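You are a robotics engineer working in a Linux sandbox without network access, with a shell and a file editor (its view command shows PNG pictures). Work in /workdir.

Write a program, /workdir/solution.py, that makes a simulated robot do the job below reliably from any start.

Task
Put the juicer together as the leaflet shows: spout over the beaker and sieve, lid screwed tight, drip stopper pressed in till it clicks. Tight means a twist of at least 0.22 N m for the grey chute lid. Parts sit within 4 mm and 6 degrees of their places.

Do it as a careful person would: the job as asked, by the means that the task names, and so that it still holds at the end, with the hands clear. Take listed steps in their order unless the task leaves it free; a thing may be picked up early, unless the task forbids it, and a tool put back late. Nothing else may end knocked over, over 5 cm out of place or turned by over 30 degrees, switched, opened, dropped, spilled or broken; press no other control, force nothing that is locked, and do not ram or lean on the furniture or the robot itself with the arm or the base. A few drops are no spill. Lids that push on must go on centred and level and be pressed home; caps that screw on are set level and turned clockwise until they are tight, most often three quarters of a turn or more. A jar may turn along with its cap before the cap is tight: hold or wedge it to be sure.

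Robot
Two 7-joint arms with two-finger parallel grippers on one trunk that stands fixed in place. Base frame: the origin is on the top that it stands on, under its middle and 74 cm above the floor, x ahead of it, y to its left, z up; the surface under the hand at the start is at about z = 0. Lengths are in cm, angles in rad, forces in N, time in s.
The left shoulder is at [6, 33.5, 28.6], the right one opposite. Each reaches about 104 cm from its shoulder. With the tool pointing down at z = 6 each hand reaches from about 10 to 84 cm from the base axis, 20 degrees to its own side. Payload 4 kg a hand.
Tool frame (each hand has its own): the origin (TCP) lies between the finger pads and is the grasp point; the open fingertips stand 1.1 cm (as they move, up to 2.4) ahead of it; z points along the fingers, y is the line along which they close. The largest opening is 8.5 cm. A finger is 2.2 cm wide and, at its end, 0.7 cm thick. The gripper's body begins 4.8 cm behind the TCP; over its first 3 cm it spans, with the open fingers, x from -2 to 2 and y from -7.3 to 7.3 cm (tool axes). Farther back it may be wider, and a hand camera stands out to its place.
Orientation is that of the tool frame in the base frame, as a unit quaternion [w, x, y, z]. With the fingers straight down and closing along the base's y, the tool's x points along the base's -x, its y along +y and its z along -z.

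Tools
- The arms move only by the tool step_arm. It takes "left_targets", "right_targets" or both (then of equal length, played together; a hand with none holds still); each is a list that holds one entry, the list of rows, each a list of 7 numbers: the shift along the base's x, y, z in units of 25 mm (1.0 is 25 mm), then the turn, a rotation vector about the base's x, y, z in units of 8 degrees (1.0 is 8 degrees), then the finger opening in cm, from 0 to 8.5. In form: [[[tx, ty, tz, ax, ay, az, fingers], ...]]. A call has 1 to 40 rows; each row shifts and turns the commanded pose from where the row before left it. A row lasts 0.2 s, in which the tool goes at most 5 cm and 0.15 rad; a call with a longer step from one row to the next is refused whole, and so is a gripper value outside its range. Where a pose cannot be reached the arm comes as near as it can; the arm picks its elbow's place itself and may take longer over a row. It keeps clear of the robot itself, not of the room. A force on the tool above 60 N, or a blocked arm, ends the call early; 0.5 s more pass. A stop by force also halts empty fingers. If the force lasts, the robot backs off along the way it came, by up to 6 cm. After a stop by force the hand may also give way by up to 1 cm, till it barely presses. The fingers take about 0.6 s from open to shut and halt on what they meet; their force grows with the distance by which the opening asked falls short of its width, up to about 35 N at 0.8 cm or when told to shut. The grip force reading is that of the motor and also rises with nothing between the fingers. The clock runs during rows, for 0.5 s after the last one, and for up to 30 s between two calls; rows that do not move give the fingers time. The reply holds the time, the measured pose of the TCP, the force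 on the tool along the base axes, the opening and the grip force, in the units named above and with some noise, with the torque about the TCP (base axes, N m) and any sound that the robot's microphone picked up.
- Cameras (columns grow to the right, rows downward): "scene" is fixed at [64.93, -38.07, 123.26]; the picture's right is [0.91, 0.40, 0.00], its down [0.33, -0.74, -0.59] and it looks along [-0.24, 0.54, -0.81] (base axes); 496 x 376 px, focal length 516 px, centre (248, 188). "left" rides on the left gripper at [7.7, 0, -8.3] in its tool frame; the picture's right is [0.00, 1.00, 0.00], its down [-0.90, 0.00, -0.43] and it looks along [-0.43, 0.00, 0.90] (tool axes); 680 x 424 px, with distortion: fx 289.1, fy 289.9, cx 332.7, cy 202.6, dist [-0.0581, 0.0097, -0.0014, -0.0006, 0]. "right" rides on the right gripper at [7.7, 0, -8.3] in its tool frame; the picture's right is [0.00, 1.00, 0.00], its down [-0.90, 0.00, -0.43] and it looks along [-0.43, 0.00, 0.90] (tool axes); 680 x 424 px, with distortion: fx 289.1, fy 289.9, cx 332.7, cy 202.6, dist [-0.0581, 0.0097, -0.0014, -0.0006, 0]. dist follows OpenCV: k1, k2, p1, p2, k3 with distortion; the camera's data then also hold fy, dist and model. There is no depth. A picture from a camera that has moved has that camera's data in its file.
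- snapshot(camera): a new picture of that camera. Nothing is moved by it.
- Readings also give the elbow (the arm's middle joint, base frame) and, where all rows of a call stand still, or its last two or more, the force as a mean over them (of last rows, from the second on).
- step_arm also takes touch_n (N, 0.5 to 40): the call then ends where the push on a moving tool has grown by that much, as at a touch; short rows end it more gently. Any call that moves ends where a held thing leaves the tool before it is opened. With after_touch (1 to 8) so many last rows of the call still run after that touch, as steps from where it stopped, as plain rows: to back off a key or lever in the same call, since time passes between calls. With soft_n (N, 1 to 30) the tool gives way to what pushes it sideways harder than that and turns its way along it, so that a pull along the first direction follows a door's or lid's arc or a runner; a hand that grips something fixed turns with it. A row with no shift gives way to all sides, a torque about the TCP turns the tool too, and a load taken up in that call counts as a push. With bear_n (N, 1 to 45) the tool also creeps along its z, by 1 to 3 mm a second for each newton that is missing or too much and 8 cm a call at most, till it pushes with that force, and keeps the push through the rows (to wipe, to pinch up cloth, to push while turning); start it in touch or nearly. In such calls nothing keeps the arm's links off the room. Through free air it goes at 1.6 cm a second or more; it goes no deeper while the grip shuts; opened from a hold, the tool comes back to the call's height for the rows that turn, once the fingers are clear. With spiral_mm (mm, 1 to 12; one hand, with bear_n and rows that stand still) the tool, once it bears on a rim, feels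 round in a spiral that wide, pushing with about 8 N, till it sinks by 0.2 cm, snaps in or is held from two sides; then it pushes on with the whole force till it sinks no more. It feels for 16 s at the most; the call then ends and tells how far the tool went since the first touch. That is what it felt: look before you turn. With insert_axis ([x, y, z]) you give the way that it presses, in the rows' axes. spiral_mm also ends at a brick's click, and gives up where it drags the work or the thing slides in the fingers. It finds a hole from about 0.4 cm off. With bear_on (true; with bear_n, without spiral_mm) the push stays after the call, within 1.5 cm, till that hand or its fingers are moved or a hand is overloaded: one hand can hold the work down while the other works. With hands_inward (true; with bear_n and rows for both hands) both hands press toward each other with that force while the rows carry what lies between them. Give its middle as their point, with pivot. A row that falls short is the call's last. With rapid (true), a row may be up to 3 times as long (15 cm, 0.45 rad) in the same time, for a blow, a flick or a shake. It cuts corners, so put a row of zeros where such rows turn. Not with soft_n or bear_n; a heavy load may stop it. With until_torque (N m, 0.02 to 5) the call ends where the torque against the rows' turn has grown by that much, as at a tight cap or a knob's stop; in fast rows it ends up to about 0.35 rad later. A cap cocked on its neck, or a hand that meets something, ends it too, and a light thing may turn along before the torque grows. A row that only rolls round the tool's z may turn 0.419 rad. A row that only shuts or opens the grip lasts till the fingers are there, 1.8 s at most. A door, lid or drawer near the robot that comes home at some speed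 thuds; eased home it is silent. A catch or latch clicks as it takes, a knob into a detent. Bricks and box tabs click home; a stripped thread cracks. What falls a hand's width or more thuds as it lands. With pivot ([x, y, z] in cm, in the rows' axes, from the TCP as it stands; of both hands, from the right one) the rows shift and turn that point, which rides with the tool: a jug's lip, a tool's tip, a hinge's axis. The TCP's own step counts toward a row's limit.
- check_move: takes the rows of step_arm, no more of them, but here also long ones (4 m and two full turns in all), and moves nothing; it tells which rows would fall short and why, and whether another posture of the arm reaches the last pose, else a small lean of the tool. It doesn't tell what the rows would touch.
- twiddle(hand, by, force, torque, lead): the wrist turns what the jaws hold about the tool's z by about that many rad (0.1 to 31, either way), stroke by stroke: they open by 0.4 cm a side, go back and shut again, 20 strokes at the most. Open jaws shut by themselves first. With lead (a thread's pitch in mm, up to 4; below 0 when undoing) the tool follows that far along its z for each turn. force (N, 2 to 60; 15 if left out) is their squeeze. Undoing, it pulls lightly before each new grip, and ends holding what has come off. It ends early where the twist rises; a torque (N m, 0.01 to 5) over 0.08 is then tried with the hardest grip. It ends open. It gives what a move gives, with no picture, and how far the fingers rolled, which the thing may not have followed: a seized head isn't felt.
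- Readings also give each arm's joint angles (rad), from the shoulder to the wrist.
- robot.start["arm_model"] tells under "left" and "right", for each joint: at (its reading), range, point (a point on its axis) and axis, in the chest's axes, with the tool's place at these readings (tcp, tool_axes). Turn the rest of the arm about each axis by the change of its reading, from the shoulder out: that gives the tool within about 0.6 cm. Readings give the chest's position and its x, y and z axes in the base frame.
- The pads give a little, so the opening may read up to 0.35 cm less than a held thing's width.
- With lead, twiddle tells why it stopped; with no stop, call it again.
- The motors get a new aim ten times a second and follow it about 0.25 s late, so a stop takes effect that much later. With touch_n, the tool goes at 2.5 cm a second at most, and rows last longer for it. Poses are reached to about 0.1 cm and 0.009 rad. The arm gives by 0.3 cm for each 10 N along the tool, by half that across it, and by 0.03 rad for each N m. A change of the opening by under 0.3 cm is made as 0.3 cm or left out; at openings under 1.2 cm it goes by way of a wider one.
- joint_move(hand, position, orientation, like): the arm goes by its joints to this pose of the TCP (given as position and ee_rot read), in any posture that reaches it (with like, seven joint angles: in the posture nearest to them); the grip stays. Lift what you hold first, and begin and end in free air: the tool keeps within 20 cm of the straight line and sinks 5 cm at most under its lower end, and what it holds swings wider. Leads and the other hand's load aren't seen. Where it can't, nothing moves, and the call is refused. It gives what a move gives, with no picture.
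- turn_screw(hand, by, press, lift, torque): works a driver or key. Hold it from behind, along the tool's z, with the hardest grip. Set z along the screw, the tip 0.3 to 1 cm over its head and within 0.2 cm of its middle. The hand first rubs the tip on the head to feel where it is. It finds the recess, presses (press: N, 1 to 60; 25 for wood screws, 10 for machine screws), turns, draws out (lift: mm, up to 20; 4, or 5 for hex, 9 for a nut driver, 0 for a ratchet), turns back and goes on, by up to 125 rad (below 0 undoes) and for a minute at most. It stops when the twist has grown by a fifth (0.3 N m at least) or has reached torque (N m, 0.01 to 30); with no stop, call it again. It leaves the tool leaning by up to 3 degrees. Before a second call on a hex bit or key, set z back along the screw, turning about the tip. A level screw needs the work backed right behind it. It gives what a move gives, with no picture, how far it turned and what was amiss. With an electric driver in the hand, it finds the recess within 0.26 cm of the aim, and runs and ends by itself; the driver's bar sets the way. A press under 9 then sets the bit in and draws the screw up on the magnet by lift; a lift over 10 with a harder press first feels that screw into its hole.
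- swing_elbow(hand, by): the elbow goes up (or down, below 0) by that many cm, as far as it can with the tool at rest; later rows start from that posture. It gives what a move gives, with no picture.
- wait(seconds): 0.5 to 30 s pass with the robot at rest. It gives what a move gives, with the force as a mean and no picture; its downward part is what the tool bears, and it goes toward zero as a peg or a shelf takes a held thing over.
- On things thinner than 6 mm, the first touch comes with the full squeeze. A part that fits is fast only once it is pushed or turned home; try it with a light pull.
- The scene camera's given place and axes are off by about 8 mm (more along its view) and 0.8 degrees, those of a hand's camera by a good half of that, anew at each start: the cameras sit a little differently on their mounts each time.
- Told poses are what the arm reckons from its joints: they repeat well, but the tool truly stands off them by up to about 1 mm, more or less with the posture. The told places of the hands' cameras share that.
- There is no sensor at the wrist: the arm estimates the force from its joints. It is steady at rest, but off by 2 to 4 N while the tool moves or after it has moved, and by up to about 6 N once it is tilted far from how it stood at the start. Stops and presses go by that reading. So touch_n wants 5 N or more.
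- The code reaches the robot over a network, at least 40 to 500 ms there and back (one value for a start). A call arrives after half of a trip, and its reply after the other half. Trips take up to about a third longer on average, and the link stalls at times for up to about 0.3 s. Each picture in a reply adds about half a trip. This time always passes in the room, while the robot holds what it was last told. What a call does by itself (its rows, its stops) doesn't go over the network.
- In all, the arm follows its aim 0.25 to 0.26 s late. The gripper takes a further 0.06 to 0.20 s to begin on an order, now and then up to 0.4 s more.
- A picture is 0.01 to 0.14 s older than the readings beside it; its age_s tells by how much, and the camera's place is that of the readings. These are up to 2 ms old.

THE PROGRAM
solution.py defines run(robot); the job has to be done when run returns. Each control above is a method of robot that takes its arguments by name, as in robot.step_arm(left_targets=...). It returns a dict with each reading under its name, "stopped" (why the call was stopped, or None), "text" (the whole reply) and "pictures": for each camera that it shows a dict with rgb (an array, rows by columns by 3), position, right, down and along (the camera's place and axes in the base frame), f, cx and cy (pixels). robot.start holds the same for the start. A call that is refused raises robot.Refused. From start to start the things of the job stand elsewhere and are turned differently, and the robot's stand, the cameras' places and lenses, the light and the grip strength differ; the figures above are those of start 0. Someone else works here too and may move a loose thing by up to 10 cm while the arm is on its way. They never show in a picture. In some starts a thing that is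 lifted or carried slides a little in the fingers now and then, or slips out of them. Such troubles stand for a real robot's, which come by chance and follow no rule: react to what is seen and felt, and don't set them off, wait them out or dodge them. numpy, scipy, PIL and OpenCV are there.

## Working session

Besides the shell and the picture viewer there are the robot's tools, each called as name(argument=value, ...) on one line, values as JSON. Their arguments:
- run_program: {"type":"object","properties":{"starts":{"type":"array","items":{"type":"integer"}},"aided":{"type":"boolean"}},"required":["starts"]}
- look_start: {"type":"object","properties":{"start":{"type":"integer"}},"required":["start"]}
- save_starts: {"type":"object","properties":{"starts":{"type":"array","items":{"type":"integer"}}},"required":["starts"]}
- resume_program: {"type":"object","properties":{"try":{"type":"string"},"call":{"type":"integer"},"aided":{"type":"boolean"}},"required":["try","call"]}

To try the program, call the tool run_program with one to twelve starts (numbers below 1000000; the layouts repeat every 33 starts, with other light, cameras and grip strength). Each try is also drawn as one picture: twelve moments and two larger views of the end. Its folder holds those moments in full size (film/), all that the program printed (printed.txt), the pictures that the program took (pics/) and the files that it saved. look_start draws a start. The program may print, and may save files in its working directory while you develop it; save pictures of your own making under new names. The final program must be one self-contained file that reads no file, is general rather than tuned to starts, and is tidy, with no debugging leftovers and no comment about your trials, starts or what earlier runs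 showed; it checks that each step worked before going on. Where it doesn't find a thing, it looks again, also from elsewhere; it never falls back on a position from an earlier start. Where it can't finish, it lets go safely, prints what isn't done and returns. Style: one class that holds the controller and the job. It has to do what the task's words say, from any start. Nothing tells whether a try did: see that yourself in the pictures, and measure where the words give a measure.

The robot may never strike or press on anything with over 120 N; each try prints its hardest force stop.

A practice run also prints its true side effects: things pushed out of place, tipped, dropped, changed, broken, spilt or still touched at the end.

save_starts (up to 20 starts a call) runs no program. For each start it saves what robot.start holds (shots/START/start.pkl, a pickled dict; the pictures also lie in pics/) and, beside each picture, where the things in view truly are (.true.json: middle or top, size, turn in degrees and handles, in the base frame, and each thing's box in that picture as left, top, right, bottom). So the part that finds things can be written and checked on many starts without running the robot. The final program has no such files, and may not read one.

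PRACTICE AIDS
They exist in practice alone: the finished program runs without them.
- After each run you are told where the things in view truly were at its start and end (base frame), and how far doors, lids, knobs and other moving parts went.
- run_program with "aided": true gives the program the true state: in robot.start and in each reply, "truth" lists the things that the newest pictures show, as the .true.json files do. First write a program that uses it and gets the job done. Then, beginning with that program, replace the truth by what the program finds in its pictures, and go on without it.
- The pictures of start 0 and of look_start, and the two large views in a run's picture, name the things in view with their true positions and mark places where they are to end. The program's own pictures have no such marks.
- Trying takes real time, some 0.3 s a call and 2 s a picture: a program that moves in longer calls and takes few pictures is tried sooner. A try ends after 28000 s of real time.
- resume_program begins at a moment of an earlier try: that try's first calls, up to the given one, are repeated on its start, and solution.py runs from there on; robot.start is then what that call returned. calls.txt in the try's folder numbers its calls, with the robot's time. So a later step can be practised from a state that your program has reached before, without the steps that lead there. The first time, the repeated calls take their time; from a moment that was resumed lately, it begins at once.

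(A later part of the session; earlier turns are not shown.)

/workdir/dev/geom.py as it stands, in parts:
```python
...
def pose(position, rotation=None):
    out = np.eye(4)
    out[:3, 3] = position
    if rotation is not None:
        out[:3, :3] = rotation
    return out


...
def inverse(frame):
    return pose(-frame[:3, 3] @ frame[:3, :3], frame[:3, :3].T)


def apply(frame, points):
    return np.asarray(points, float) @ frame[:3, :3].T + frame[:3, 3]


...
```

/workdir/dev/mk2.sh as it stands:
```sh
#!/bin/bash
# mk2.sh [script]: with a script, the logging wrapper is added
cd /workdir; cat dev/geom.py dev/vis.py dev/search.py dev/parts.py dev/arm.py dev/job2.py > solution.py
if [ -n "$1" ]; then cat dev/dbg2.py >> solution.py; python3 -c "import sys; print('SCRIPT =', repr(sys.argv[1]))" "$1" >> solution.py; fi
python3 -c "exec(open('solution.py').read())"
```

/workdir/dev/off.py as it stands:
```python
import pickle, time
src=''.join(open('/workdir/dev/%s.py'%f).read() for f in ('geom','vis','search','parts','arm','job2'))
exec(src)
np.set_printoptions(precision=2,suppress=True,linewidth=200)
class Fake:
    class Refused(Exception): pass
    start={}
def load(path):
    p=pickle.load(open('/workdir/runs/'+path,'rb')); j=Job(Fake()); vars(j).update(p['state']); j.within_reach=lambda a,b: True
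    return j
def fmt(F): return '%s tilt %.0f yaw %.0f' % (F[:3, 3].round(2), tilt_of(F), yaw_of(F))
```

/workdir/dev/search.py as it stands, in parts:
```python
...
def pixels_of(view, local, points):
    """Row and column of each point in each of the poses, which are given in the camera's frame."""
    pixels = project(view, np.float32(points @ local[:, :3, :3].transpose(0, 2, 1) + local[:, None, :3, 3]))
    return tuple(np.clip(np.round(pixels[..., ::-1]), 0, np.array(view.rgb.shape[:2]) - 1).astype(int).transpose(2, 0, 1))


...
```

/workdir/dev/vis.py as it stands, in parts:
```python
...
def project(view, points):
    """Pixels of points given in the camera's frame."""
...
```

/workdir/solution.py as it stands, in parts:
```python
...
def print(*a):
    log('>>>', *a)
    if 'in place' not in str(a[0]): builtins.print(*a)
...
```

```bash
cd /workdir && dev/mk2.sh && wc -l solution.py && awk 'length>120{print FILENAME": "FNR": "length}' solution.py; python3 - <<'EOF'
import ast,re
src=open('/workdir/solution.py').read(); t=ast.parse(src)
names=[]
for n in ast.walk(t):
    if isinstance(n,(ast.FunctionDef,ast.ClassDef)): names.append(n.name)
for n in t.body:
    if isinstance(n,ast.Assign):
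        for x in ast.walk(n.targets[0]):
            if isinstance(x,ast.Name): names.append(x.id)
for n in names:
    c=len(re.findall(r'\b'+n+r'\b',src))
    if c<2: print('unused',n)
# unused locals
for f in ast.walk(t):
    if isinstance(f,ast.FunctionDef):
        st={x.id for x in ast.walk(f) if isinstance(x,ast.Name) and isinstance(x.ctx,ast.Store)}|{a.arg for a in f.args.args}
        ld={x.id for x in ast.walk(f) if isinstance(x,ast.Name) and isinstance(x.ctx,ast.Load)}
        u=st-ld-{'_','self'}
        if u: print(f.name,u)
print(re.findall(r'#.*',src))
print([ (i+1,l) for i,l in enumerate(src.split('\n')) if 'open(' in l or 'truth' in l])
EOF
sed -n 255,275p dev/job2.py
```

```text
1234 solution.py
solution.py: 333: 122
unused __init__
part {'tip', 'entry', 'seat', 'leans', 'stands', 'wall', 'shown', 'spins', 'spare', 'push', 'width', 'play', 'host'}
['# ---------------------------------------------------------------- poses', '# ---------------------------------------------------------------- shapes', '# ---------------------------------------------------------------- pictures', '# ---------------------------------------------------------------- the juicer', "# Each shape has its origin in the middle of its foot; the spout and the beaker's ring lie toward -y.", '# Tones, as against the middle tone of the room.', '# Glossy walls mirror the board, so that only this much of their outline shows.', '# ---------------------------------------------------------------- the arm', '# ---------------------------------------------------------------- the job', '# how the left camera sits off its told place', '# the middle tone of the room', '# the part in the fingers, and how it was meant to be taken', '# its pose in the tool frame: now, and after its last slide', '# tool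 poses in which a part could not be taken', '# ------------------------------------------------------------ moving', '# Nothing was held: the fingertips only came off what they pressed on.', '# A fallen part is righted about the fingers, lest it swing out over the edge of the top.', '# ------------------------------------------------------------ seeing', '# ------------------------------------------------------------ handling', '# It squashes in a firm grip, so it gets one only when it is round the shaft.', '# The bowl has rocked under the push, and would toss the part if it fell back.', '# ------------------------------------------------------------ the steps']
[]
        if name in self.last_seen:
            point = self.last_seen[name] * (1, 1, 0) + UP * BOARD
            seat = self.seat(name) if LEAFLET[name].host in self.where else None
            near_seat = seat is not None and np.linalg.norm((point - seat[:3, 3])[:2]) < 7
            views = self.look_round(seat[:3, 3] if near_seat else point)
            found += self.guesses(views, name, resting_poses(shape), TILES[np.linalg.norm(TILES - point, axis=1) < 15])
            if near_seat:
                poses = [pose((0, 0, 0), seat[:3, :3]) @ frame for frame in cocked_poses(shape)]
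                levels = seat[:3, 3] + np.arange(0, LEAFLET[name].entry + 1, 0.7)[:, None] * UP
                found += self.guesses(views, name, poses, levels, tilt=0.12)
            self.accept(found, 0.55)
        if name not in self.where:
            self.accept(found + self.guesses(self.survey(attempt), name, resting_poses(shape), TILES))

    def confirm(self, name, views):
        """Makes sure that the part still is where it was seen, and measures it from near by."""
        frame, rise = self.where[name], 0.15
        over_board = (frame - self.where["base"])[2, 3]
        if tilt_of(frame) < 1 and abs(over_board) < 0.25 and name != "stopper":
            frame, rise = shifted(frame, -UP * over_board), 0.05
        frame, shares = self.refine(views, name, frame, 1.0, rise, 0.04 if tilt_of(frame) > 1 else 1e-4, 0.1)
```

```bash
cd /workdir && python3 - <<'EOF'
p='dev/search.py'; s=open(p).read()
a='''    return tuple(np.clip(np.round(pixels[..., ::-1]), 0, np.array(view.rgb.shape[:2]) - 1).astype(int).transpose(2, 0, 1))
'''
b='''    cells = np.clip(np.round(pixels[..., ::-1]), 0, np.array(view.rgb.shape[:2]) - 1).astype(int)
    return cells[..., 0], cells[..., 1]
'''
assert a in s; open(p,'w').write(s.replace(a,b))
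p='dev/geom.py'; s=open(p).read()
if not s.startswith('"""'):
    s='''"""Puts the juicer together as its leaflet shows.

The parts are found and measured by fitting the outlines of their shapes to the left hand's pictures.
Lengths are in cm, and a pose is a 4 x 4 matrix in the base frame unless it is said to be in another.
"""

'''+s
    open(p,'w').write(s)
EOF
dev/mk2.sh; head -20 solution.py; ls start0/pics pics | head -40
```

```text
"""Puts the juicer together as its leaflet shows.

The parts are found and measured by fitting the outlines of their shapes to the left hand's pictures.
Lengths are in cm, and a pose is a 4 x 4 matrix in the base frame unless it is said to be in another.
"""

import itertools
import math
import re
from functools import partial
from types import SimpleNamespace as Record

import cv2
import numpy as np
from scipy.spatial.transform import Rotation

UP = np.array([0.0, 0.0, 1.0])


# ---------------------------------------------------------------- poses
pics:
a.png
b.png
scenes.png

start0/pics:
000_left.json
000_left.png
000_right.json
000_right.png
000_scene.json
000_scene.png
```

View /workdir/start0/pics/000_scene.png

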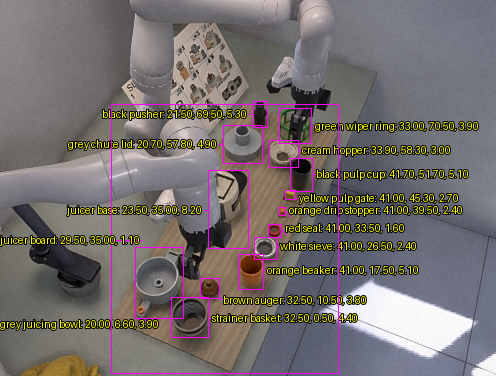

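run_program(starts=[201,202,203,204,205,206,207,208,209,210])

```text
start 201: the program ran to its end; ended at 473 s after 246 calls; force stops 0; side effects: none; picture: runs/049_start201/film.png
truly, at the start (base frame, cm): orange beaker middle [41.0, 17.5, 5.1], turned 90.0 degrees; black pulp cup middle [41.7, 51.7, 5.1], turned 90.0 degrees; white sieve middle [41.0, 26.5, 2.4], turned 90.0 degrees; grey juicing bowl middle [20.0, 6.6, 3.9], turned 90.0 degrees; red seal middle [41.0, 33.5, 1.6], turned 90.0 degrees; green wiper ring middle [33.0, 70.5, 3.9], turned 90.0 degrees; strainer basket middle [32.5, 0.5, 4.4], turned 90.0 degrees; brown auger middle [32.5, 10.5, 3.8], turned 90.0 degrees; cream hopper middle [33.9, 58.3, 3.0], turned 90.0 degrees; black pusher middle [21.5, 69.5, 5.3], turned 90.0 degrees; yellow pulp gate middle [41.0, 45.3, 2.7], turned 90.0 degrees; grey chute lid middle [20.7, 57.8, 4.9], turned 90.0 degrees; orange drip stopper middle [41.0, 39.5, 2.4], turned 90.0 degrees; juicer base middle [23.5, 35.0, 8.2], turned 90.0 degrees; juicer board middle [29.5, 35.0, 1.1], turned 90.0 degrees
truly, at the end (base frame, cm): orange beaker middle [23.6, 25.1, 5.7], turned 45.0 degrees; black pulp cup middle [23.4, 44.8, 5.7], turned 105.0 degrees; white sieve middle [23.6, 25.1, 9.6], turned -15.0 degrees; grey juicing bowl middle [23.5, 35.1, 13.9], turned 91.0 degrees; cream hopper middle [23.6, 35.1, 25.0], turned 41.0 degrees; black pusher middle [23.6, 35.1, 24.3], turned 45.0 degrees; yellow pulp gate middle [23.4, 43.2, 14.3], turned 91.0 degrees; grey chute lid middle [23.5, 35.0, 20.1], turned 46.0 degrees; orange drip stopper middle [23.7, 26.4, 14.6], turned -11.0 degrees; juicer base middle [23.5, 35.0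, 8.2], turned 90.0 degrees; juicer board middle [29.5, 35.0, 1.1], turned 90.0 degrees
base: in place
cup: in place
beaker: in place
sieve: in place
bowl: in place
gate: in place
stopper: in place
seal: in place
wiper: in place
basket: in place
auger: in place
lid: in place
hopper: in place
pusher: in place
The juicer is put together.

start 202: the program ran to its end; ended at 536 s after 253 calls; force stops 0; side effects: none; picture: runs/049_start202/film.png
truly, at the start (base frame, cm): orange beaker middle [41.0, 17.5, 5.1], turned 90.0 degrees; black pulp cup middle [41.7, 51.7, 5.1], turned 90.0 degrees; white sieve middle [41.0, 26.5, 2.4], turned 90.0 degrees; grey juicing bowl middle [20.0, 6.6, 3.9], turned 90.0 degrees; red seal middle [41.0, 33.5, 1.6], turned 90.0 degrees; green wiper ring middle [33.0, 70.5, 3.9], turned 90.0 degrees; strainer basket middle [32.5, 0.5, 4.4], turned 90.0 degrees; brown auger middle [32.5, 10.5, 3.8], turned 90.0 degrees; cream hopper middle [33.9, 58.3, 3.0], turned 90.0 degrees; black pusher middle [21.5, 69.5, 5.3], turned 90.0 degrees; yellow pulp gate middle [41.0, 45.3, 2.7], turned 90.0 degrees; grey chute lid middle [20.7, 57.8, 4.9], turned 90.0 degrees; orange drip stopper middle [41.0, 39.5, 2.4], turned 90.0 degrees; juicer base middle [23.5, 35.0, 8.2], turned 90.0 degrees; juicer board middle [29.5, 35.0, 1.1], turned 90.0 degrees
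truly, at the end (base frame, cm): orange beaker middle [23.7, 25.1, 5.7], turned 52.0 degrees; black pulp cup middle [23.4, 45.0, 5.7], turned 105.0 degrees; white sieve middle [23.8, 25.1, 9.6], turned -13.0 degrees; grey juicing bowl middle [23.5, 35.1, 13.9], turned 92.0 degrees; cream hopper middle [23.6, 35.0, 25.0], turned 46.0 degrees; black pusher middle [23.6, 35.0, 24.3], turned 46.0 degrees; yellow pulp gate middle [23.3, 43.3, 14.3], turned 91.0 degrees; grey chute lid middle [23.5, 35.0, 20.1], turned 48.0 degrees; orange drip stopper middle [23.8, 26.4, 14.6], turned -30.0 degrees; juicer base middle [23.5, 35.0, 8.2], turned 90.0 degrees; juicer board middle [29.5, 35.0, 1.1], turned 90.0 degrees
base: in place
cup: in place
beaker: in place
sieve: in place
bowl: in place
gate: in place
stopper: in place
seal: in place
wiper: in place
basket: in place
auger: in place
lid: in place
hopper: in place
pusher: in place
The juicer is put together.

start 203: the program ran to its end; ended at 498 s after 253 calls; force stops 0; side effects: none; picture: runs/049_start203/film.png
truly, at the start (base frame, cm): orange beaker middle [41.0, 17.5, 5.1], turned 90.0 degrees; black pulp cup middle [41.7, 51.7, 5.1], turned 90.0 degrees; white sieve middle [41.0, 26.5, 2.4], turned 90.0 degrees; grey juicing bowl middle [20.0, 6.6, 3.9], turned 90.0 degrees; red seal middle [41.0, 33.5, 1.6], turned 90.0 degrees; green wiper ring middle [33.0, 70.5, 3.9], turned 90.0 degrees; strainer basket middle [32.5, 0.5, 4.4], turned 90.0 degrees; brown auger middle [32.5, 10.5, 3.8], turned 90.0 degrees; cream hopper middle [33.9, 58.3, 3.0], turned 90.0 degrees; black pusher middle [21.5, 69.5, 5.3], turned 90.0 degrees; yellow pulp gate middle [41.0, 45.3, 2.7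], turned 90.0 degrees; grey chute lid middle [20.7, 57.8, 4.9], turned 90.0 degrees; orange drip stopper middle [41.0, 39.5, 2.4], turned 90.0 degrees; juicer base middle [23.5, 35.0, 8.2], turned 90.0 degrees; juicer board middle [29.5, 35.0, 1.1], turned 90.0 degrees
truly, at the end (base frame, cm): orange beaker middle [23.6, 25.1, 5.7], turned 45.0 degrees; black pulp cup middle [23.5, 45.0, 5.7], turned 105.0 degrees; white sieve middle [23.5, 25.1, 9.6], turned -15.0 degrees; grey juicing bowl middle [23.6, 35.1, 13.9], turned 92.0 degrees; cream hopper middle [23.6, 35.0, 25.0], turned 45.0 degrees; black pusher middle [23.6, 35.1, 24.3], turned 45.0 degrees; yellow pulp gate middle [23.3, 43.2, 14.3], turned 92.0 degrees; grey chute lid middle [23.6, 35.0, 20.1], turned 47.0 degrees; orange drip stopper middle [23.8, 26.4, 14.6], turned -13.0 degrees; juicer base middle [23.6, 35.0, 8.2], turned 90.0 degrees; juicer board middle [29.5, 35.0, 1.1], turned 90.0 degrees
base: in place
cup: in place
beaker: in place
sieve: in place
bowl: in place
gate: in place
stopper: in place
seal: in place
wiper: in place
basket: in place
auger: in place
lid: in place
hopper: in place
pusher: in place
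The juicer is put together.

start 204: the program ran to its end; ended at 520 s after 250 calls; force stops 0; side effects: none; picture: runs/049_start204/film.png
truly, at the start (base frame, cm): orange beaker middle [41.0, 17.5, 5.1], turned 90.0 degrees; black pulp cup middle [41.7, 51.7, 5.1], turned 90.0 degrees; white sieve middle [41.0, 26.5, 2.4], turned 90.0 degrees; grey juicing bowl middle [20.0, 6.6, 3.9], turned 90.0 degrees; red seal middle [41.0, 33.5, 1.6], turned 90.0 degrees; green wiper ring middle [33.0, 70.5, 3.9], turned 90.0 degrees; strainer basket middle [32.5, 0.5, 4.4], turned 90.0 degrees; brown auger middle [32.5, 10.5, 3.8], turned 90.0 degrees; cream hopper middle [33.9, 58.3, 3.0], turned 90.0 degrees; black pusher middle [21.5, 69.5, 5.3], turned 90.0 degrees; yellow pulp gate middle [41.0, 45.3, 2.7], turned 90.0 degrees; grey chute lid middle [20.7, 57.8, 4.9], turned 90.0 degrees; orange drip stopper middle [41.0, 39.5, 2.4], turned 90.0 degrees; juicer leaflet middle [-3.2, 61.6, 13.3], turned 91.0 degrees; juicer base middle [23.5, 35.0, 8.2], turned 90.0 degrees; juicer board middle [29.5, 35.0, 1.1], turned 90.0 degrees
truly, at the end (base frame, cm): orange beaker middle [23.7, 25.2, 5.7], turned 53.0 degrees; black pulp cup middle [23.5, 45.0, 5.7], turned 105.0 degrees; white sieve middle [23.6, 25.2, 9.6], turned -15.0 degrees; grey juicing bowl middle [23.5, 35.1, 13.9], turned 91.0 degrees; cream hopper middle [23.5, 35.0, 25.0], turned 41.0 degrees; black pusher middle [23.6, 35.1, 24.3], turned 46.0 degrees; yellow pulp gate middle [23.3, 43.3, 14.3], turned 91.0 degrees; grey chute lid middle [23.5, 35.0, 20.1], turned 57.0 degrees; orange drip stopper middle [23.7, 26.4, 14.6], turned -7.0 degrees; juicer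 base middle [23.5, 35.0, 8.2], turned 90.0 degrees; juicer board middle [29.5, 35.0, 1.1], turned 90.0 degrees
base: in place
cup: in place
beaker: in place
sieve: in place
bowl: in place
gate: in place
stopper: in place
seal: in place
wiper: in place
basket: in place
auger: in place
lid: in place
hopper: in place
pusher: in place
The juicer is put together.

start 205: the program ran to its end; ended at 482 s after 259 calls; force stops 0; side effects: none; picture: runs/049_start205/film.png
truly, at the start (base frame, cm): orange beaker middle [41.0, 17.5, 5.1], turned 90.0 degrees; black pulp cup middle [41.7, 51.7, 5.1], turned 90.0 degrees; white sieve middle [41.0, 26.5, 2.4], turned 90.0 degrees; grey juicing bowl middle [20.0, 6.6, 3.9], turned 90.0 degrees; red seal middle [41.0, 33.5, 1.6], turned 90.0 degrees; green wiper ring middle [33.0, 70.5, 3.9], turned 90.0 degrees; strainer basket middle [32.5, 0.5, 4.4], turned 90.0 degrees; brown auger middle [32.5, 10.5, 3.8], turned 90.0 degrees; cream hopper middle [33.9, 58.3, 3.0], turned 90.0 degrees; black pusher middle [21.5, 69.5, 5.3], turned 90.0 degrees; yellow pulp gate middle [41.0, 45.3, 2.7], turned 90.0 degrees; grey chute lid middle [20.7, 57.8, 4.9], turned 90.0 degrees; orange drip stopper middle [41.0, 39.5, 2.4], turned 90.0 degrees; juicer base middle [23.5, 35.0, 8.2], turned 90.0 degrees; juicer board middle [29.5, 35.0, 1.1], turned 90.0 degrees
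truly, at the end (base frame, cm): orange beaker middle [23.5, 25.1, 5.7], turned 45.0 degrees; black pulp cup middle [23.6, 44.9, 5.7], turned 105.0 degrees; white sieve middle [23.5, 25.1, 9.6], turned 28.0 degrees; grey juicing bowl middle [23.5, 35.1, 13.9], turned 91.0 degrees; cream hopper middle [23.6, 35.0, 25.0], turned 45.0 degrees; black pusher middle [23.6, 35.1, 24.3], turned 46.0 degrees; yellow pulp gate middle [23.3, 43.3, 14.3], turned 92.0 degrees; grey chute lid middle [23.5, 35.0, 20.1], turned 47.0 degrees; orange drip stopper middle [23.7, 26.4, 14.6], turned 8.0 degrees; juicer base middle [23.5, 35.0, 8.2], turned 90.0 degrees; juicer board middle [29.5, 35.0, 1.1], turned 90.0 degrees; juicer leaflet middle [-0.7, 60.6, 13.3], turned 94.0 degrees
base: in place
cup: in place
beaker: in place
sieve: it is no longer where it was
sieve: in place
bowl: in place
gate: in place
stopper: in place
seal: in place
wiper: in place
basket: in place
auger: in place
lid: in place
hopper: in place
pusher: in place
The juicer is put together.

start 206: the program ran to its end; ended at 475 s after 247 calls; force stops 0; side effects: none; picture: runs/049_start206/film.png
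truly, at the start (base frame, cm): orange beaker middle [41.0, 17.5, 5.1], turned 90.0 degrees; black pulp cup middle [41.7, 51.7, 5.1], turned 90.0 degrees; white sieve middle [41.0, 26.5, 2.4], turned 90.0 degrees; grey juicing bowl middle [20.0, 6.6, 3.9], turned 90.0 degrees; red seal middle [41.0, 33.5, 1.6], turned 90.0 degrees; green wiper ring middle [33.0, 70.5, 3.9], turned 90.0 degrees; strainer basket middle [32.5, 0.5, 4.4], turned 90.0 degrees; brown auger middle [32.5, 10.5, 3.8], turned 90.0 degrees; cream hopper middle [33.9, 58.3, 3.0], turned 90.0 degrees; black pusher middle [21.5, 69.5, 5.3], turned 90.0 degrees; yellow pulp gate middle [41.0, 45.3, 2.7], turned 90.0 degrees; grey chute lid middle [20.7, 57.8, 4.9], turned 90.0 degrees; orange drip stopper middle [41.0, 39.5, 2.4], turned 90.0 degrees; juicer base middle [23.5, 35.0, 8.2], turned 90.0 degrees; juicer board middle [29.5, 35.0, 1.1], turned 90.0 degrees
truly, at the end (base frame, cm): orange beaker middle [23.5, 25.1, 5.7], turned 45.0 degrees; black pulp cup middle [23.5, 45.0, 5.7], turned 105.0 degrees; white sieve middle [23.5, 25.1, 9.6], turned -15.0 degrees; grey juicing bowl middle [23.5, 35.1, 13.9], turned 91.0 degrees; cream hopper middle [23.6, 35.0, 25.0], turned 45.0 degrees; black pusher middle [23.6, 35.0, 24.3], turned 45.0 degrees; yellow pulp gate middle [23.4, 43.2, 14.3], turned 91.0 degrees; grey chute lid middle [23.5, 35.0, 20.1], turned 46.0 degrees; orange drip stopper middle [23.7, 26.4, 14.6], turned -17.0 degrees; juicer base middle [23.6, 35.0, 8.2], turned 90.0 degrees; juicer board middle [29.5, 35.0, 1.1], turned 90.0 degrees
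base: in place
cup: in place
beaker: in place
sieve: in place
bowl: in place
gate: in place
stopper: in place
seal: in place
wiper: in place
basket: in place
auger: in place
lid: in place
hopper: in place
pusher: in place
The juicer is put together.

start 207: the program ran to its end; ended at 446 s after 237 calls; force stops 0; side effects: none; picture: runs/049_start207/film.png
truly, at the start (base frame, cm): orange beaker middle [41.0, 17.5, 5.1], turned 90.0 degrees; black pulp cup middle [41.7, 51.7, 5.1], turned 90.0 degrees; white sieve middle [41.0, 26.5, 2.4], turned 90.0 degrees; grey juicing bowl middle [20.0, 6.6, 3.9], turned 90.0 degrees; red seal middle [41.0, 33.5, 1.6], turned 90.0 degrees; green wiper ring middle [33.0, 70.5, 3.9], turned 90.0 degrees; strainer basket middle [32.5, 0.5, 4.4], turned 90.0 degrees; brown auger middle [32.5, 10.5, 3.8], turned 90.0 degrees; cream hopper middle [33.9, 58.3, 3.0], turned 90.0 degrees; black pusher middle [21.5, 69.5, 5.3], turned 90.0 degrees; yellow pulp gate middle [41.0, 45.3, 2.7], turned 90.0 degrees; grey chute lid middle [20.7, 57.8, 4.9], turned 90.0 degrees; orange drip stopper middle [41.0, 39.5, 2.4], turned 90.0 degrees; juicer base middle [23.5, 35.0, 8.2], turned 90.0 degrees; juicer board middle [29.5, 35.0, 1.1], turned 90.0 degrees
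truly, at the end (base frame, cm): orange beaker middle [23.5, 25.1, 5.7], turned 45.0 degrees; black pulp cup middle [23.4, 45.0, 5.7], turned 105.0 degrees; white sieve middle [23.5, 25.1, 9.6], turned -15.0 degrees; grey juicing bowl middle [23.5, 35.1, 13.9], turned 91.0 degrees; cream hopper middle [23.6, 35.0, 25.0], turned 45.0 degrees; black pusher middle [23.6, 35.1, 24.3], turned 46.0 degrees; yellow pulp gate middle [23.3, 43.3, 14.3], turned 92.0 degrees; grey chute lid middle [23.5, 35.0, 20.1], turned 47.0 degrees; orange drip stopper middle [23.7, 26.4, 14.6], turned 1.0 degrees; juicer base middle [23.5, 35.0, 8.2], turned 90.0 degrees; juicer board middle [29.5, 35.0, 1.1], turned 90.0 degrees
base: in place
cup: in place
beaker: in place
sieve: in place
bowl: in place
gate: in place
stopper: in place
seal: in place
wiper: in place
basket: in place
auger: in place
lid: in place
hopper: in place
pusher: in place
The juicer is put together.

start 208: the program ran to its end; ended at 521 s after 251 calls; force stops 0; side effects: none; picture: runs/049_start208/film.png
truly, at the start (base frame, cm): orange beaker middle [41.0, 17.5, 5.1], turned 90.0 degrees; black pulp cup middle [41.7, 51.7, 5.1], turned 90.0 degrees; white sieve middle [41.0, 26.5, 2.4], turned 90.0 degrees; grey juicing bowl middle [20.0, 6.6, 3.9], turned 90.0 degrees; red seal middle [41.0, 33.5, 1.6], turned 90.0 degrees; green wiper ring middle [33.0, 70.5, 3.9], turned 90.0 degrees; strainer basket middle [32.5, 0.5, 4.4], turned 90.0 degrees; brown auger middle [32.5, 10.5, 3.8], turned 90.0 degrees; cream hopper middle [33.9, 58.3, 3.0], turned 90.0 degrees; black pusher middle [21.5, 69.5, 5.3], turned 90.0 degrees; yellow pulp gate middle [41.0, 45.3, 2.7],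 turned 90.0 degrees; grey chute lid middle [20.7, 57.8, 4.9], turned 90.0 degrees; orange drip stopper middle [41.0, 39.5, 2.4], turned 90.0 degrees; juicer base middle [23.5, 35.0, 8.2], turned 90.0 degrees; juicer board middle [29.5, 35.0, 1.1], turned 90.0 degrees
truly, at the end (base frame, cm): orange beaker middle [23.5, 25.1, 5.7], turned 47.0 degrees; black pulp cup middle [23.5, 44.9, 5.7], turned 105.0 degrees; white sieve middle [23.5, 25.0, 9.6], turned -15.0 degrees; grey juicing bowl middle [23.5, 35.1, 13.9], turned 91.0 degrees; cream hopper middle [23.6, 35.1, 25.0], turned 44.0 degrees; black pusher middle [23.6, 35.1, 24.3], turned 41.0 degrees; yellow pulp gate middle [23.4, 43.3, 14.3], turned 91.0 degrees; grey chute lid middle [23.5, 35.0, 20.1], turned 43.0 degrees; orange drip stopper middle [23.7, 26.4, 14.6], turned 1.0 degrees; juicer base middle [23.6, 35.0, 8.2], turned 90.0 degrees; juicer board middle [29.5, 35.0, 1.1], turned 90.0 degrees
base: in place
cup: in place
beaker: in place
sieve: in place
bowl: in place
gate: in place
stopper: in place
seal: in place
wiper: in place
basket: in place
auger: in place
lid: in place
hopper: in place
pusher: in place
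The juicer is put together.

start 209: the program ran to its end; ended at 507 s after 247 calls; force stops 0; side effects: none; picture: runs/049_start209/film.png
truly, at the start (base frame, cm): orange beaker middle [41.0, 17.5, 5.1], turned 90.0 degrees; black pulp cup middle [41.7, 51.7, 5.1], turned 90.0 degrees; white sieve middle [41.0, 26.5, 2.4], turned 90.0 degrees; grey juicing bowl middle [20.0, 6.6, 3.9], turned 90.0 degrees; red seal middle [41.0, 33.5, 1.6], turned 90.0 degrees; green wiper ring middle [33.0, 70.5, 3.9], turned 90.0 degrees; strainer basket middle [32.5, 0.5, 4.4], turned 90.0 degrees; brown auger middle [32.5, 10.5, 3.8], turned 90.0 degrees; cream hopper middle [33.9, 58.3, 3.0], turned 90.0 degrees; black pusher middle [21.5, 69.5, 5.3], turned 90.0 degrees; yellow pulp gate middle [41.0, 45.3, 2.7], turned 90.0 degrees; grey chute lid middle [20.7, 57.8, 4.9], turned 90.0 degrees; orange drip stopper middle [41.0, 39.5, 2.4], turned 90.0 degrees; juicer base middle [23.5, 35.0, 8.2], turned 90.0 degrees; juicer board middle [29.5, 35.0, 1.1], turned 90.0 degrees
truly, at the end (base frame, cm): orange beaker middle [23.5, 25.1, 5.7], turned 45.0 degrees; black pulp cup middle [23.6, 45.0, 5.7], turned 105.0 degrees; white sieve middle [23.5, 25.1, 9.6], turned -15.0 degrees; grey juicing bowl middle [23.6, 35.1, 13.9], turned 91.0 degrees; cream hopper middle [23.5, 35.0, 25.0], turned 42.0 degrees; black pusher middle [23.6, 35.1, 24.3], turned 46.0 degrees; yellow pulp gate middle [23.3, 43.2, 14.3], turned 92.0 degrees; grey chute lid middle [23.6, 35.0, 20.1], turned 43.0 degrees; orange drip stopper middle [23.8, 26.4, 14.6], turned 6.0 degrees; juicer base middle [23.6, 35.0, 8.2], turned 90.0 degrees; juicer board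 middle [29.5, 35.0, 1.1], turned 90.0 degrees
base: in place
cup: in place
beaker: in place
sieve: in place
bowl: in place
gate: in place
stopper: in place
seal: in place
wiper: in place
basket: in place
auger: in place
lid: in place
hopper: in place
pusher: in place
The juicer is put together.

start 210: the program ran to its end; ended at 538 s after 252 calls; force stops 0; side effects: none; picture: runs/049_start210/film.png
truly, at the start (base frame, cm): orange beaker middle [41.0, 17.5, 5.1], turned 90.0 degrees; black pulp cup middle [41.7, 51.7, 5.1], turned 90.0 degrees; white sieve middle [41.0, 26.5, 2.4], turned 90.0 degrees; grey juicing bowl middle [20.0, 6.6, 3.9], turned 90.0 degrees; red seal middle [41.0, 33.5, 1.6], turned 90.0 degrees; green wiper ring middle [33.0, 70.5, 3.9], turned 90.0 degrees; strainer basket middle [32.5, 0.5, 4.4], turned 90.0 degrees; brown auger middle [32.5, 10.5, 3.8], turned 90.0 degrees; cream hopper middle [33.9, 58.3, 3.0], turned 90.0 degrees; black pusher middle [21.5, 69.5, 5.3], turned 90.0 degrees; yellow pulp gate middle [41.0, 45.3, 2.7], turned 90.0 degrees; grey chute lid middle [20.7, 57.8, 4.9], turned 90.0 degrees; orange drip stopper middle [41.0, 39.5, 2.4], turned 90.0 degrees; juicer base middle [23.5, 35.0, 8.2], turned 90.0 degrees; juicer board middle [29.5, 35.0, 1.1], turned 90.0 degrees
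truly, at the end (base frame, cm): orange beaker middle [23.6, 25.0, 5.7], turned 46.0 degrees; black pulp cup middle [23.5, 44.9, 5.7], turned 105.0 degrees; white sieve middle [23.6, 25.1, 9.6], turned -14.0 degrees; grey juicing bowl middle [23.5, 35.1, 13.9], turned 91.0 degrees; cream hopper middle [23.6, 35.0, 25.0], turned 45.0 degrees; black pusher middle [23.6, 35.0, 24.3], turned 45.0 degrees; yellow pulp gate middle [23.4, 43.3, 14.3], turned 91.0 degrees; grey chute lid middle [23.5, 35.0, 20.1], turned 46.0 degrees; orange drip stopper middle [23.6, 26.4, 14.6], turned -28.0 degrees; juicer base middle [23.5, 35.0, 8.2], turned 90.0 degrees; juicer board middle [29.5, 35.0, 1.1], turned 90.0 degrees
base: in place
cup: in place
beaker: in place
sieve: in place
bowl: in place
gate: in place
stopper: in place
seal: in place
wiper: in place
basket: in place
auger: in place
lid: in place
hopper: in place
pusher: in place
The juicer is put together.
```

```bash
cd /workdir; cp solution.py dev/final_049.py; ls runs/049_start201 runs/049_start201/film; head -5 runs/049_start201/calls.txt; grep -h twiddle runs/049_start2*/calls.txt; cat runs/049_start205/printed.txt; ls runs/049_start201/pics | wc -l; ls runs/049_start201/pics | tail -5; grep -h twiddle runs/042*/log.txt | cut -c1-420
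```

```text
runs/049_start201:
calls.txt
film
film.png
pics
printed.txt
solution.py

runs/049_start201/film:
00_0s.png
01_40s.png
02_89s.png
03_115s.png
04_138s.png
05_163s.png
06_194s.png
07_232s.png
08_273s.png
09_338s.png
10_419s.png
11_473s.png
1 2.8 s step_arm
2 8.6 s step_arm
3 8.8 s snapshot
4 11.9 s step_arm
5 12.1 s snapshot
211 419.1 s twiddle
218 480.8 s twiddle
218 441.0 s twiddle
215 462.8 s twiddle
224 428.3 s twiddle
212 421.3 s twiddle
202 392.9 s twiddle
216 466.1 s twiddle
212 448.4 s twiddle
217 477.9 s twiddle
base: in place
cup: in place
beaker: in place
sieve: it is no longer where it was
sieve: in place
bowl: in place
gate: in place
stopper: in place
seal: in place
wiper: in place
basket: in place
auger: in place
lid: in place
hopper: in place
pusher: in place
The juicer is put together.
186
272_left.png
275_left.json
275_left.png
278_left.json
278_left.png
  [224] 433s ltwiddle {'by': 12, 'force': 30, 'torque': 0.32, 'lead': 4} [23.55, 35.01, 24.14] yaw 74.7 tilt 0.2 F [0.8, -1.2, -0.7] g 6.84 0.1 j 0.7 -0.3 0.5 2.3 0.2 1.1 1.6 el 9 ['fingers rolled: 6.213', 'strokes: 4', 'stopped: the twist at the wrist rose to the torque asked for'] the twist at the wrist rose to the torque asked for
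  [212] 470s ltwiddle {'by': 12, 'force': 30, 'torque': 0.32, 'lead': 4} [23.55, 35.01, 24.16] yaw -166.3 tilt 0.7 F [1.4, -1.3, -2.3] g 6.84 0.1 j -0.3 -0.3 -0.2 2.3 -0.0 1.1 -0.1 el -3 ['fingers rolled: 6.126', 'strokes: 5', 'stopped: the twist at the wrist rose to the torque asked for'] the twist at the wrist rose to the torque asked for
  [242] 468s ltwiddle {'by': 12, 'force': 30, 'torque': 0.32, 'lead': 4} [23.5, 34.97, 24.14] yaw 69.0 tilt 0.4 F [-1.0, 0.3, -0.5] g 6.8 0.0 j 0.7 -0.3 0.6 2.3 0.2 1.1 1.7 el 10 ['fingers rolled: 6.318', 'strokes: 4', 'stopped: the twist at the wrist rose to the torque asked for'] the twist at the wrist rose to the torque asked for
  [212] 468s ltwiddle {'by': 12, 'force': 30, 'torque': 0.32, 'lead': 4} [23.57, 35.0, 24.17] yaw 74.2 tilt 0.7 F [-0.9, 1.8, -0.2] g 6.85 0.1 j 0.7 -0.3 0.6 2.3 0.2 1.1 1.6 el 9 ['fingers rolled: 6.213', 'strokes: 4', 'stopped: the twist at the wrist rose to the torque asked for'] the twist at the wrist rose to the torque asked for
  [208] 510s ltwiddle {'by': 12, 'force': 30, 'torque': 0.32, 'lead': 4} [23.59, 34.99, 24.33] yaw 74.0 tilt 0.7 F [-1.5, 0.0, -3.4] g 6.84 0.0 j 0.7 -0.3 0.6 2.3 0.2 1.1 1.6 el 9 ['fingers rolled: 6.213', 'strokes: 4', 'stopped: the twist at the wrist rose to the torque asked for'] the twist at the wrist rose to the torque asked for
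  [210] 418s ltwiddle {'by': 12, 'force': 30, 'torque': 0.32, 'lead': 4} [23.51, 34.97, 24.22] yaw -164.9 tilt 0.9 F [-0.4, 0.4, 0.5] g 6.83 0.1 j -0.4 -0.2 -0.2 2.3 -0.0 1.1 -0.1 el -3 ['fingers rolled: 6.126', 'strokes: 5', 'stopped: the twist at the wrist rose to the torque asked for'] the twist at the wrist rose to the torque asked for
  [209] 400s ltwiddle {'by': 12, 'force': 30, 'torque': 0.32, 'lead': 4} [23.49, 34.99, 24.09] yaw -166.7 tilt 0.5 F [-0.5, 0.1, 1.4] g 6.85 0.0 j -0.4 -0.2 -0.2 2.3 -0.1 1.1 -0.0 el -3 ['fingers rolled: 6.126', 'strokes: 5', 'stopped: the twist at the wrist rose to the torque asked for'] the twist at the wrist rose to the torque asked for
  [252] 523s ltwiddle {'by': 12, 'force': 30, 'torque': 0.32, 'lead': 4} [23.5, 35.0, 24.18] yaw -164.9 tilt 0.6 F [3.1, 0.9, 1.8] g 6.83 0.1 j -0.5 -0.2 -0.3 2.3 -0.1 1.1 0.0 el -4 ['fingers rolled: 6.126', 'strokes: 5', 'stopped: the twist at the wrist rose to the torque asked for'] the twist at the wrist rose to the torque asked for
```

View /workdir/runs/049_start202/film.png

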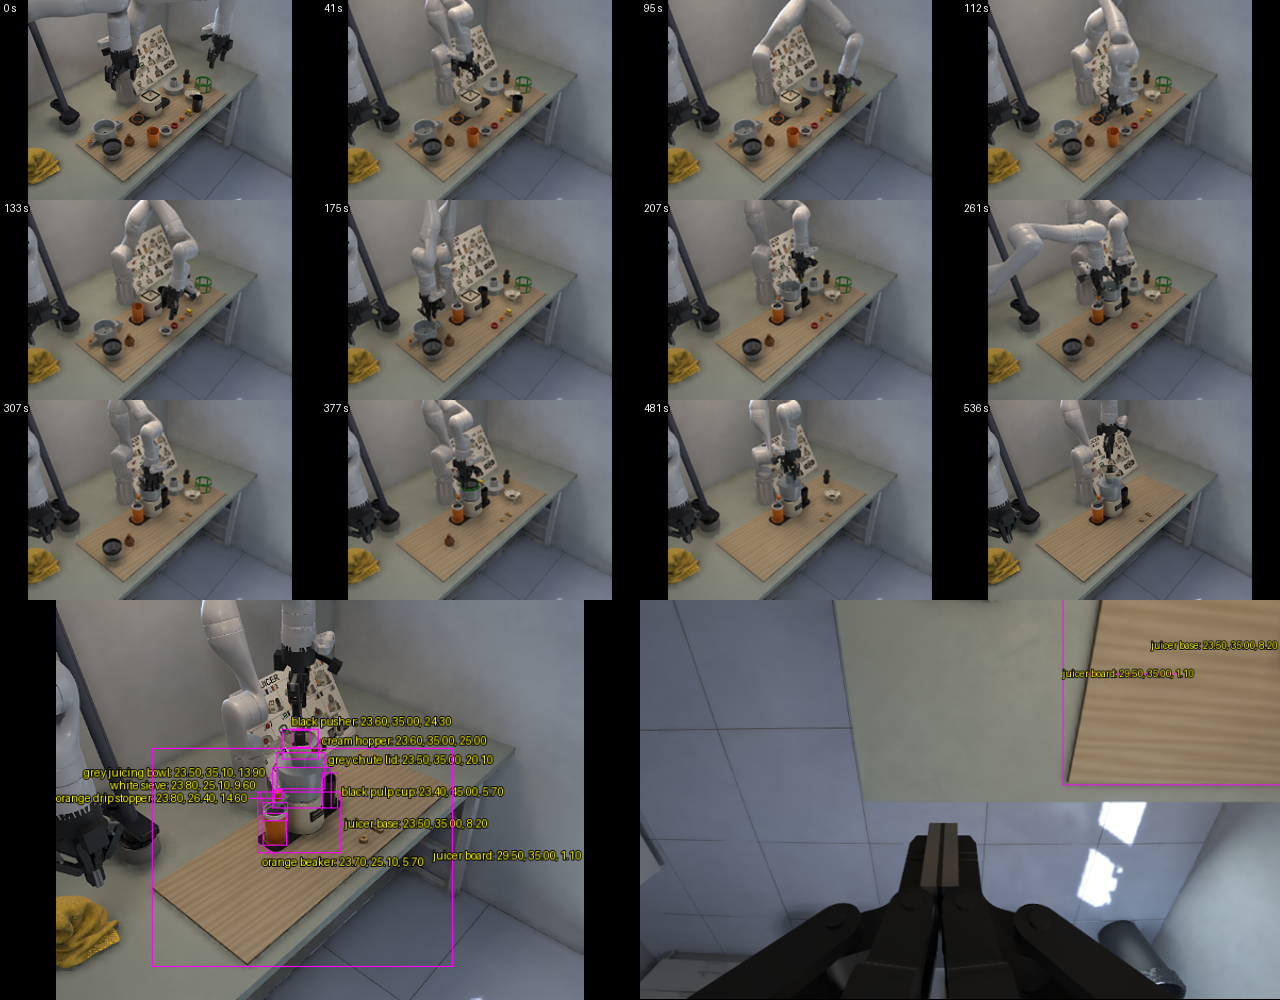

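```bash
cd /workdir && cat runs/049_start201/pics/278_left.json | head -c 700; echo; cat > dev/endcheck.py <<'EOF'
import json,glob,sys,re
exec(open('/workdir/dev/off.py').read())
def load_pic(f):
    d=json.load(open(f[:-4]+'.json')); im=cv2.imread(f)
    cam=pose(d['position'],np.array([d[k] for k in('right','down','along')]).T)
    v=Record(focal=np.array([d['f'],d.get('fy',d['f'])]),centre=np.array([d['cx'],d['cy']]),dist=d.get('dist',np.zeros(5)))
    return im,cam,v
def crop(f,point,half,size=300):
    im,cam,v=load_pic(f); l=apply(inverse(cam),point); m=project(v,l); k=size/(2*half*289/l[2])
    return cv2.warpAffine(im,np.array([[k,0,size/2-k*m[0]],[0,k,size/2-k*m[1]]]),(size,size),flags=cv2.INTER_CUBIC)
rows=[]
for r in sorted(glob.glob('/workdir/runs/%s*'%sys.argv[1])):
    F=sorted(glob.glob(r+'/pics/*_left.png')); F=[f for f in F if not f.endswith('000_left.png')]
    # group consecutive pictures taken over the juicer
    groups=[]; prev=False
    for f in F:
        _,cam,_=load_pic(f); tcp=apply(cam,(0,0,0))
        l=apply(inverse(cam),(23.5,35,15)); over=np.linalg.norm((tcp-(23.5,35,0))[:2])<9.6 and tcp[2]>22 and abs(l[0])<3
        if over and not prev: groups.append([])
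        if over: groups[-1].append(f)
        prev=over
    print(r[-3:],[len(g) for g in groups],[g[-1][-12:-9] for g in groups])
    rows.append((r[-3:],groups))
pickle.dump(rows,open('/tmp/groups.pkl','wb'))
EOF
python3 dev/endcheck.py 049
```

```text
{"position": [30.09, 38.97, 44.54], "right": [0.4964, -0.8681, 0.0052], "down": [-0.7847, -0.4461, 0.4304], "along": [-0.3712, -0.2177, -0.9027], "f": 289.1, "cx": 332.7, "cy": 202.6, "fy": 289.9, "dist": [-0.0581, 0.0097, -0.0014, -0.0006, 0], "model": "radial", "age_s": 0.021}
201 [1, 5, 3, 4, 3] ['022', '174', '224', '246', '278']
202 [1, 5, 3, 4, 3] ['022', '181', '231', '255', '287']
203 [1, 7, 3, 4, 3] ['022', '182', '231', '254', '286']
204 [1, 5, 3, 5, 3] ['025', '176', '225', '249', '281']
205 [1, 5, 3, 4, 3] ['022', '188', '237', '259', '291']
206 [1, 5, 3, 4, 3] ['022', '175', '224', '246', '278']
207 [1, 5, 3, 4, 3] ['025', '163', '213', '235', '267']
208 [1, 5, 3, 5, 3] ['025', '175', '226', '250', '282']
209 [1, 5, 3, 4, 3] ['022', '177', '225', '248', '280']
210 [1, 5, 3, 4, 3] ['025', '181', '230', '253', '285']
```

```bash
cd /workdir && cat > dev/endsheet.py <<'EOF'
import sys
src=open('/workdir/dev/endcheck.py').read().split('rows=[]')[0]; exec(src)
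rows=pickle.load(open('/tmp/groups.pkl','rb'))
T=[]
for n,g in rows:
    t=[crop(g[1][-1],(23.5,35,13.5),6.5,250),crop(g[2][-1],(23.5,35,17),7,250),crop(g[4][-1],(23.5,35,23),10,250)]
    cv2.putText(t[0],n,(3,16),0,.6,(0,255,255),2); T.append(np.hstack(t))
h=len(T)//2
cv2.imwrite('/workdir/pics/end049.png',np.hstack([np.vstack(T[:h]),np.vstack(T[h:])]))
T=[]
for r in sorted(glob.glob('/workdir/runs/049*')):
    im=cv2.imread(sorted(glob.glob(r+'/film/11_*'))[0]); H,W=im.shape[:2]
    im=cv2.resize(im[:int(H*.8),int(W*.2):int(W*.75)],(330,365),interpolation=cv2.INTER_CUBIC); cv2.putText(im,r[-3:],(3,16),0,.6,(0,255,255),2); T.append(im)
cv2.imwrite('/workdir/pics/last049.png',np.vstack([np.hstack(T[:5]),np.hstack(T[5:])]))
EOF
python3 dev/endsheet.py
```

```text
(no output)
```

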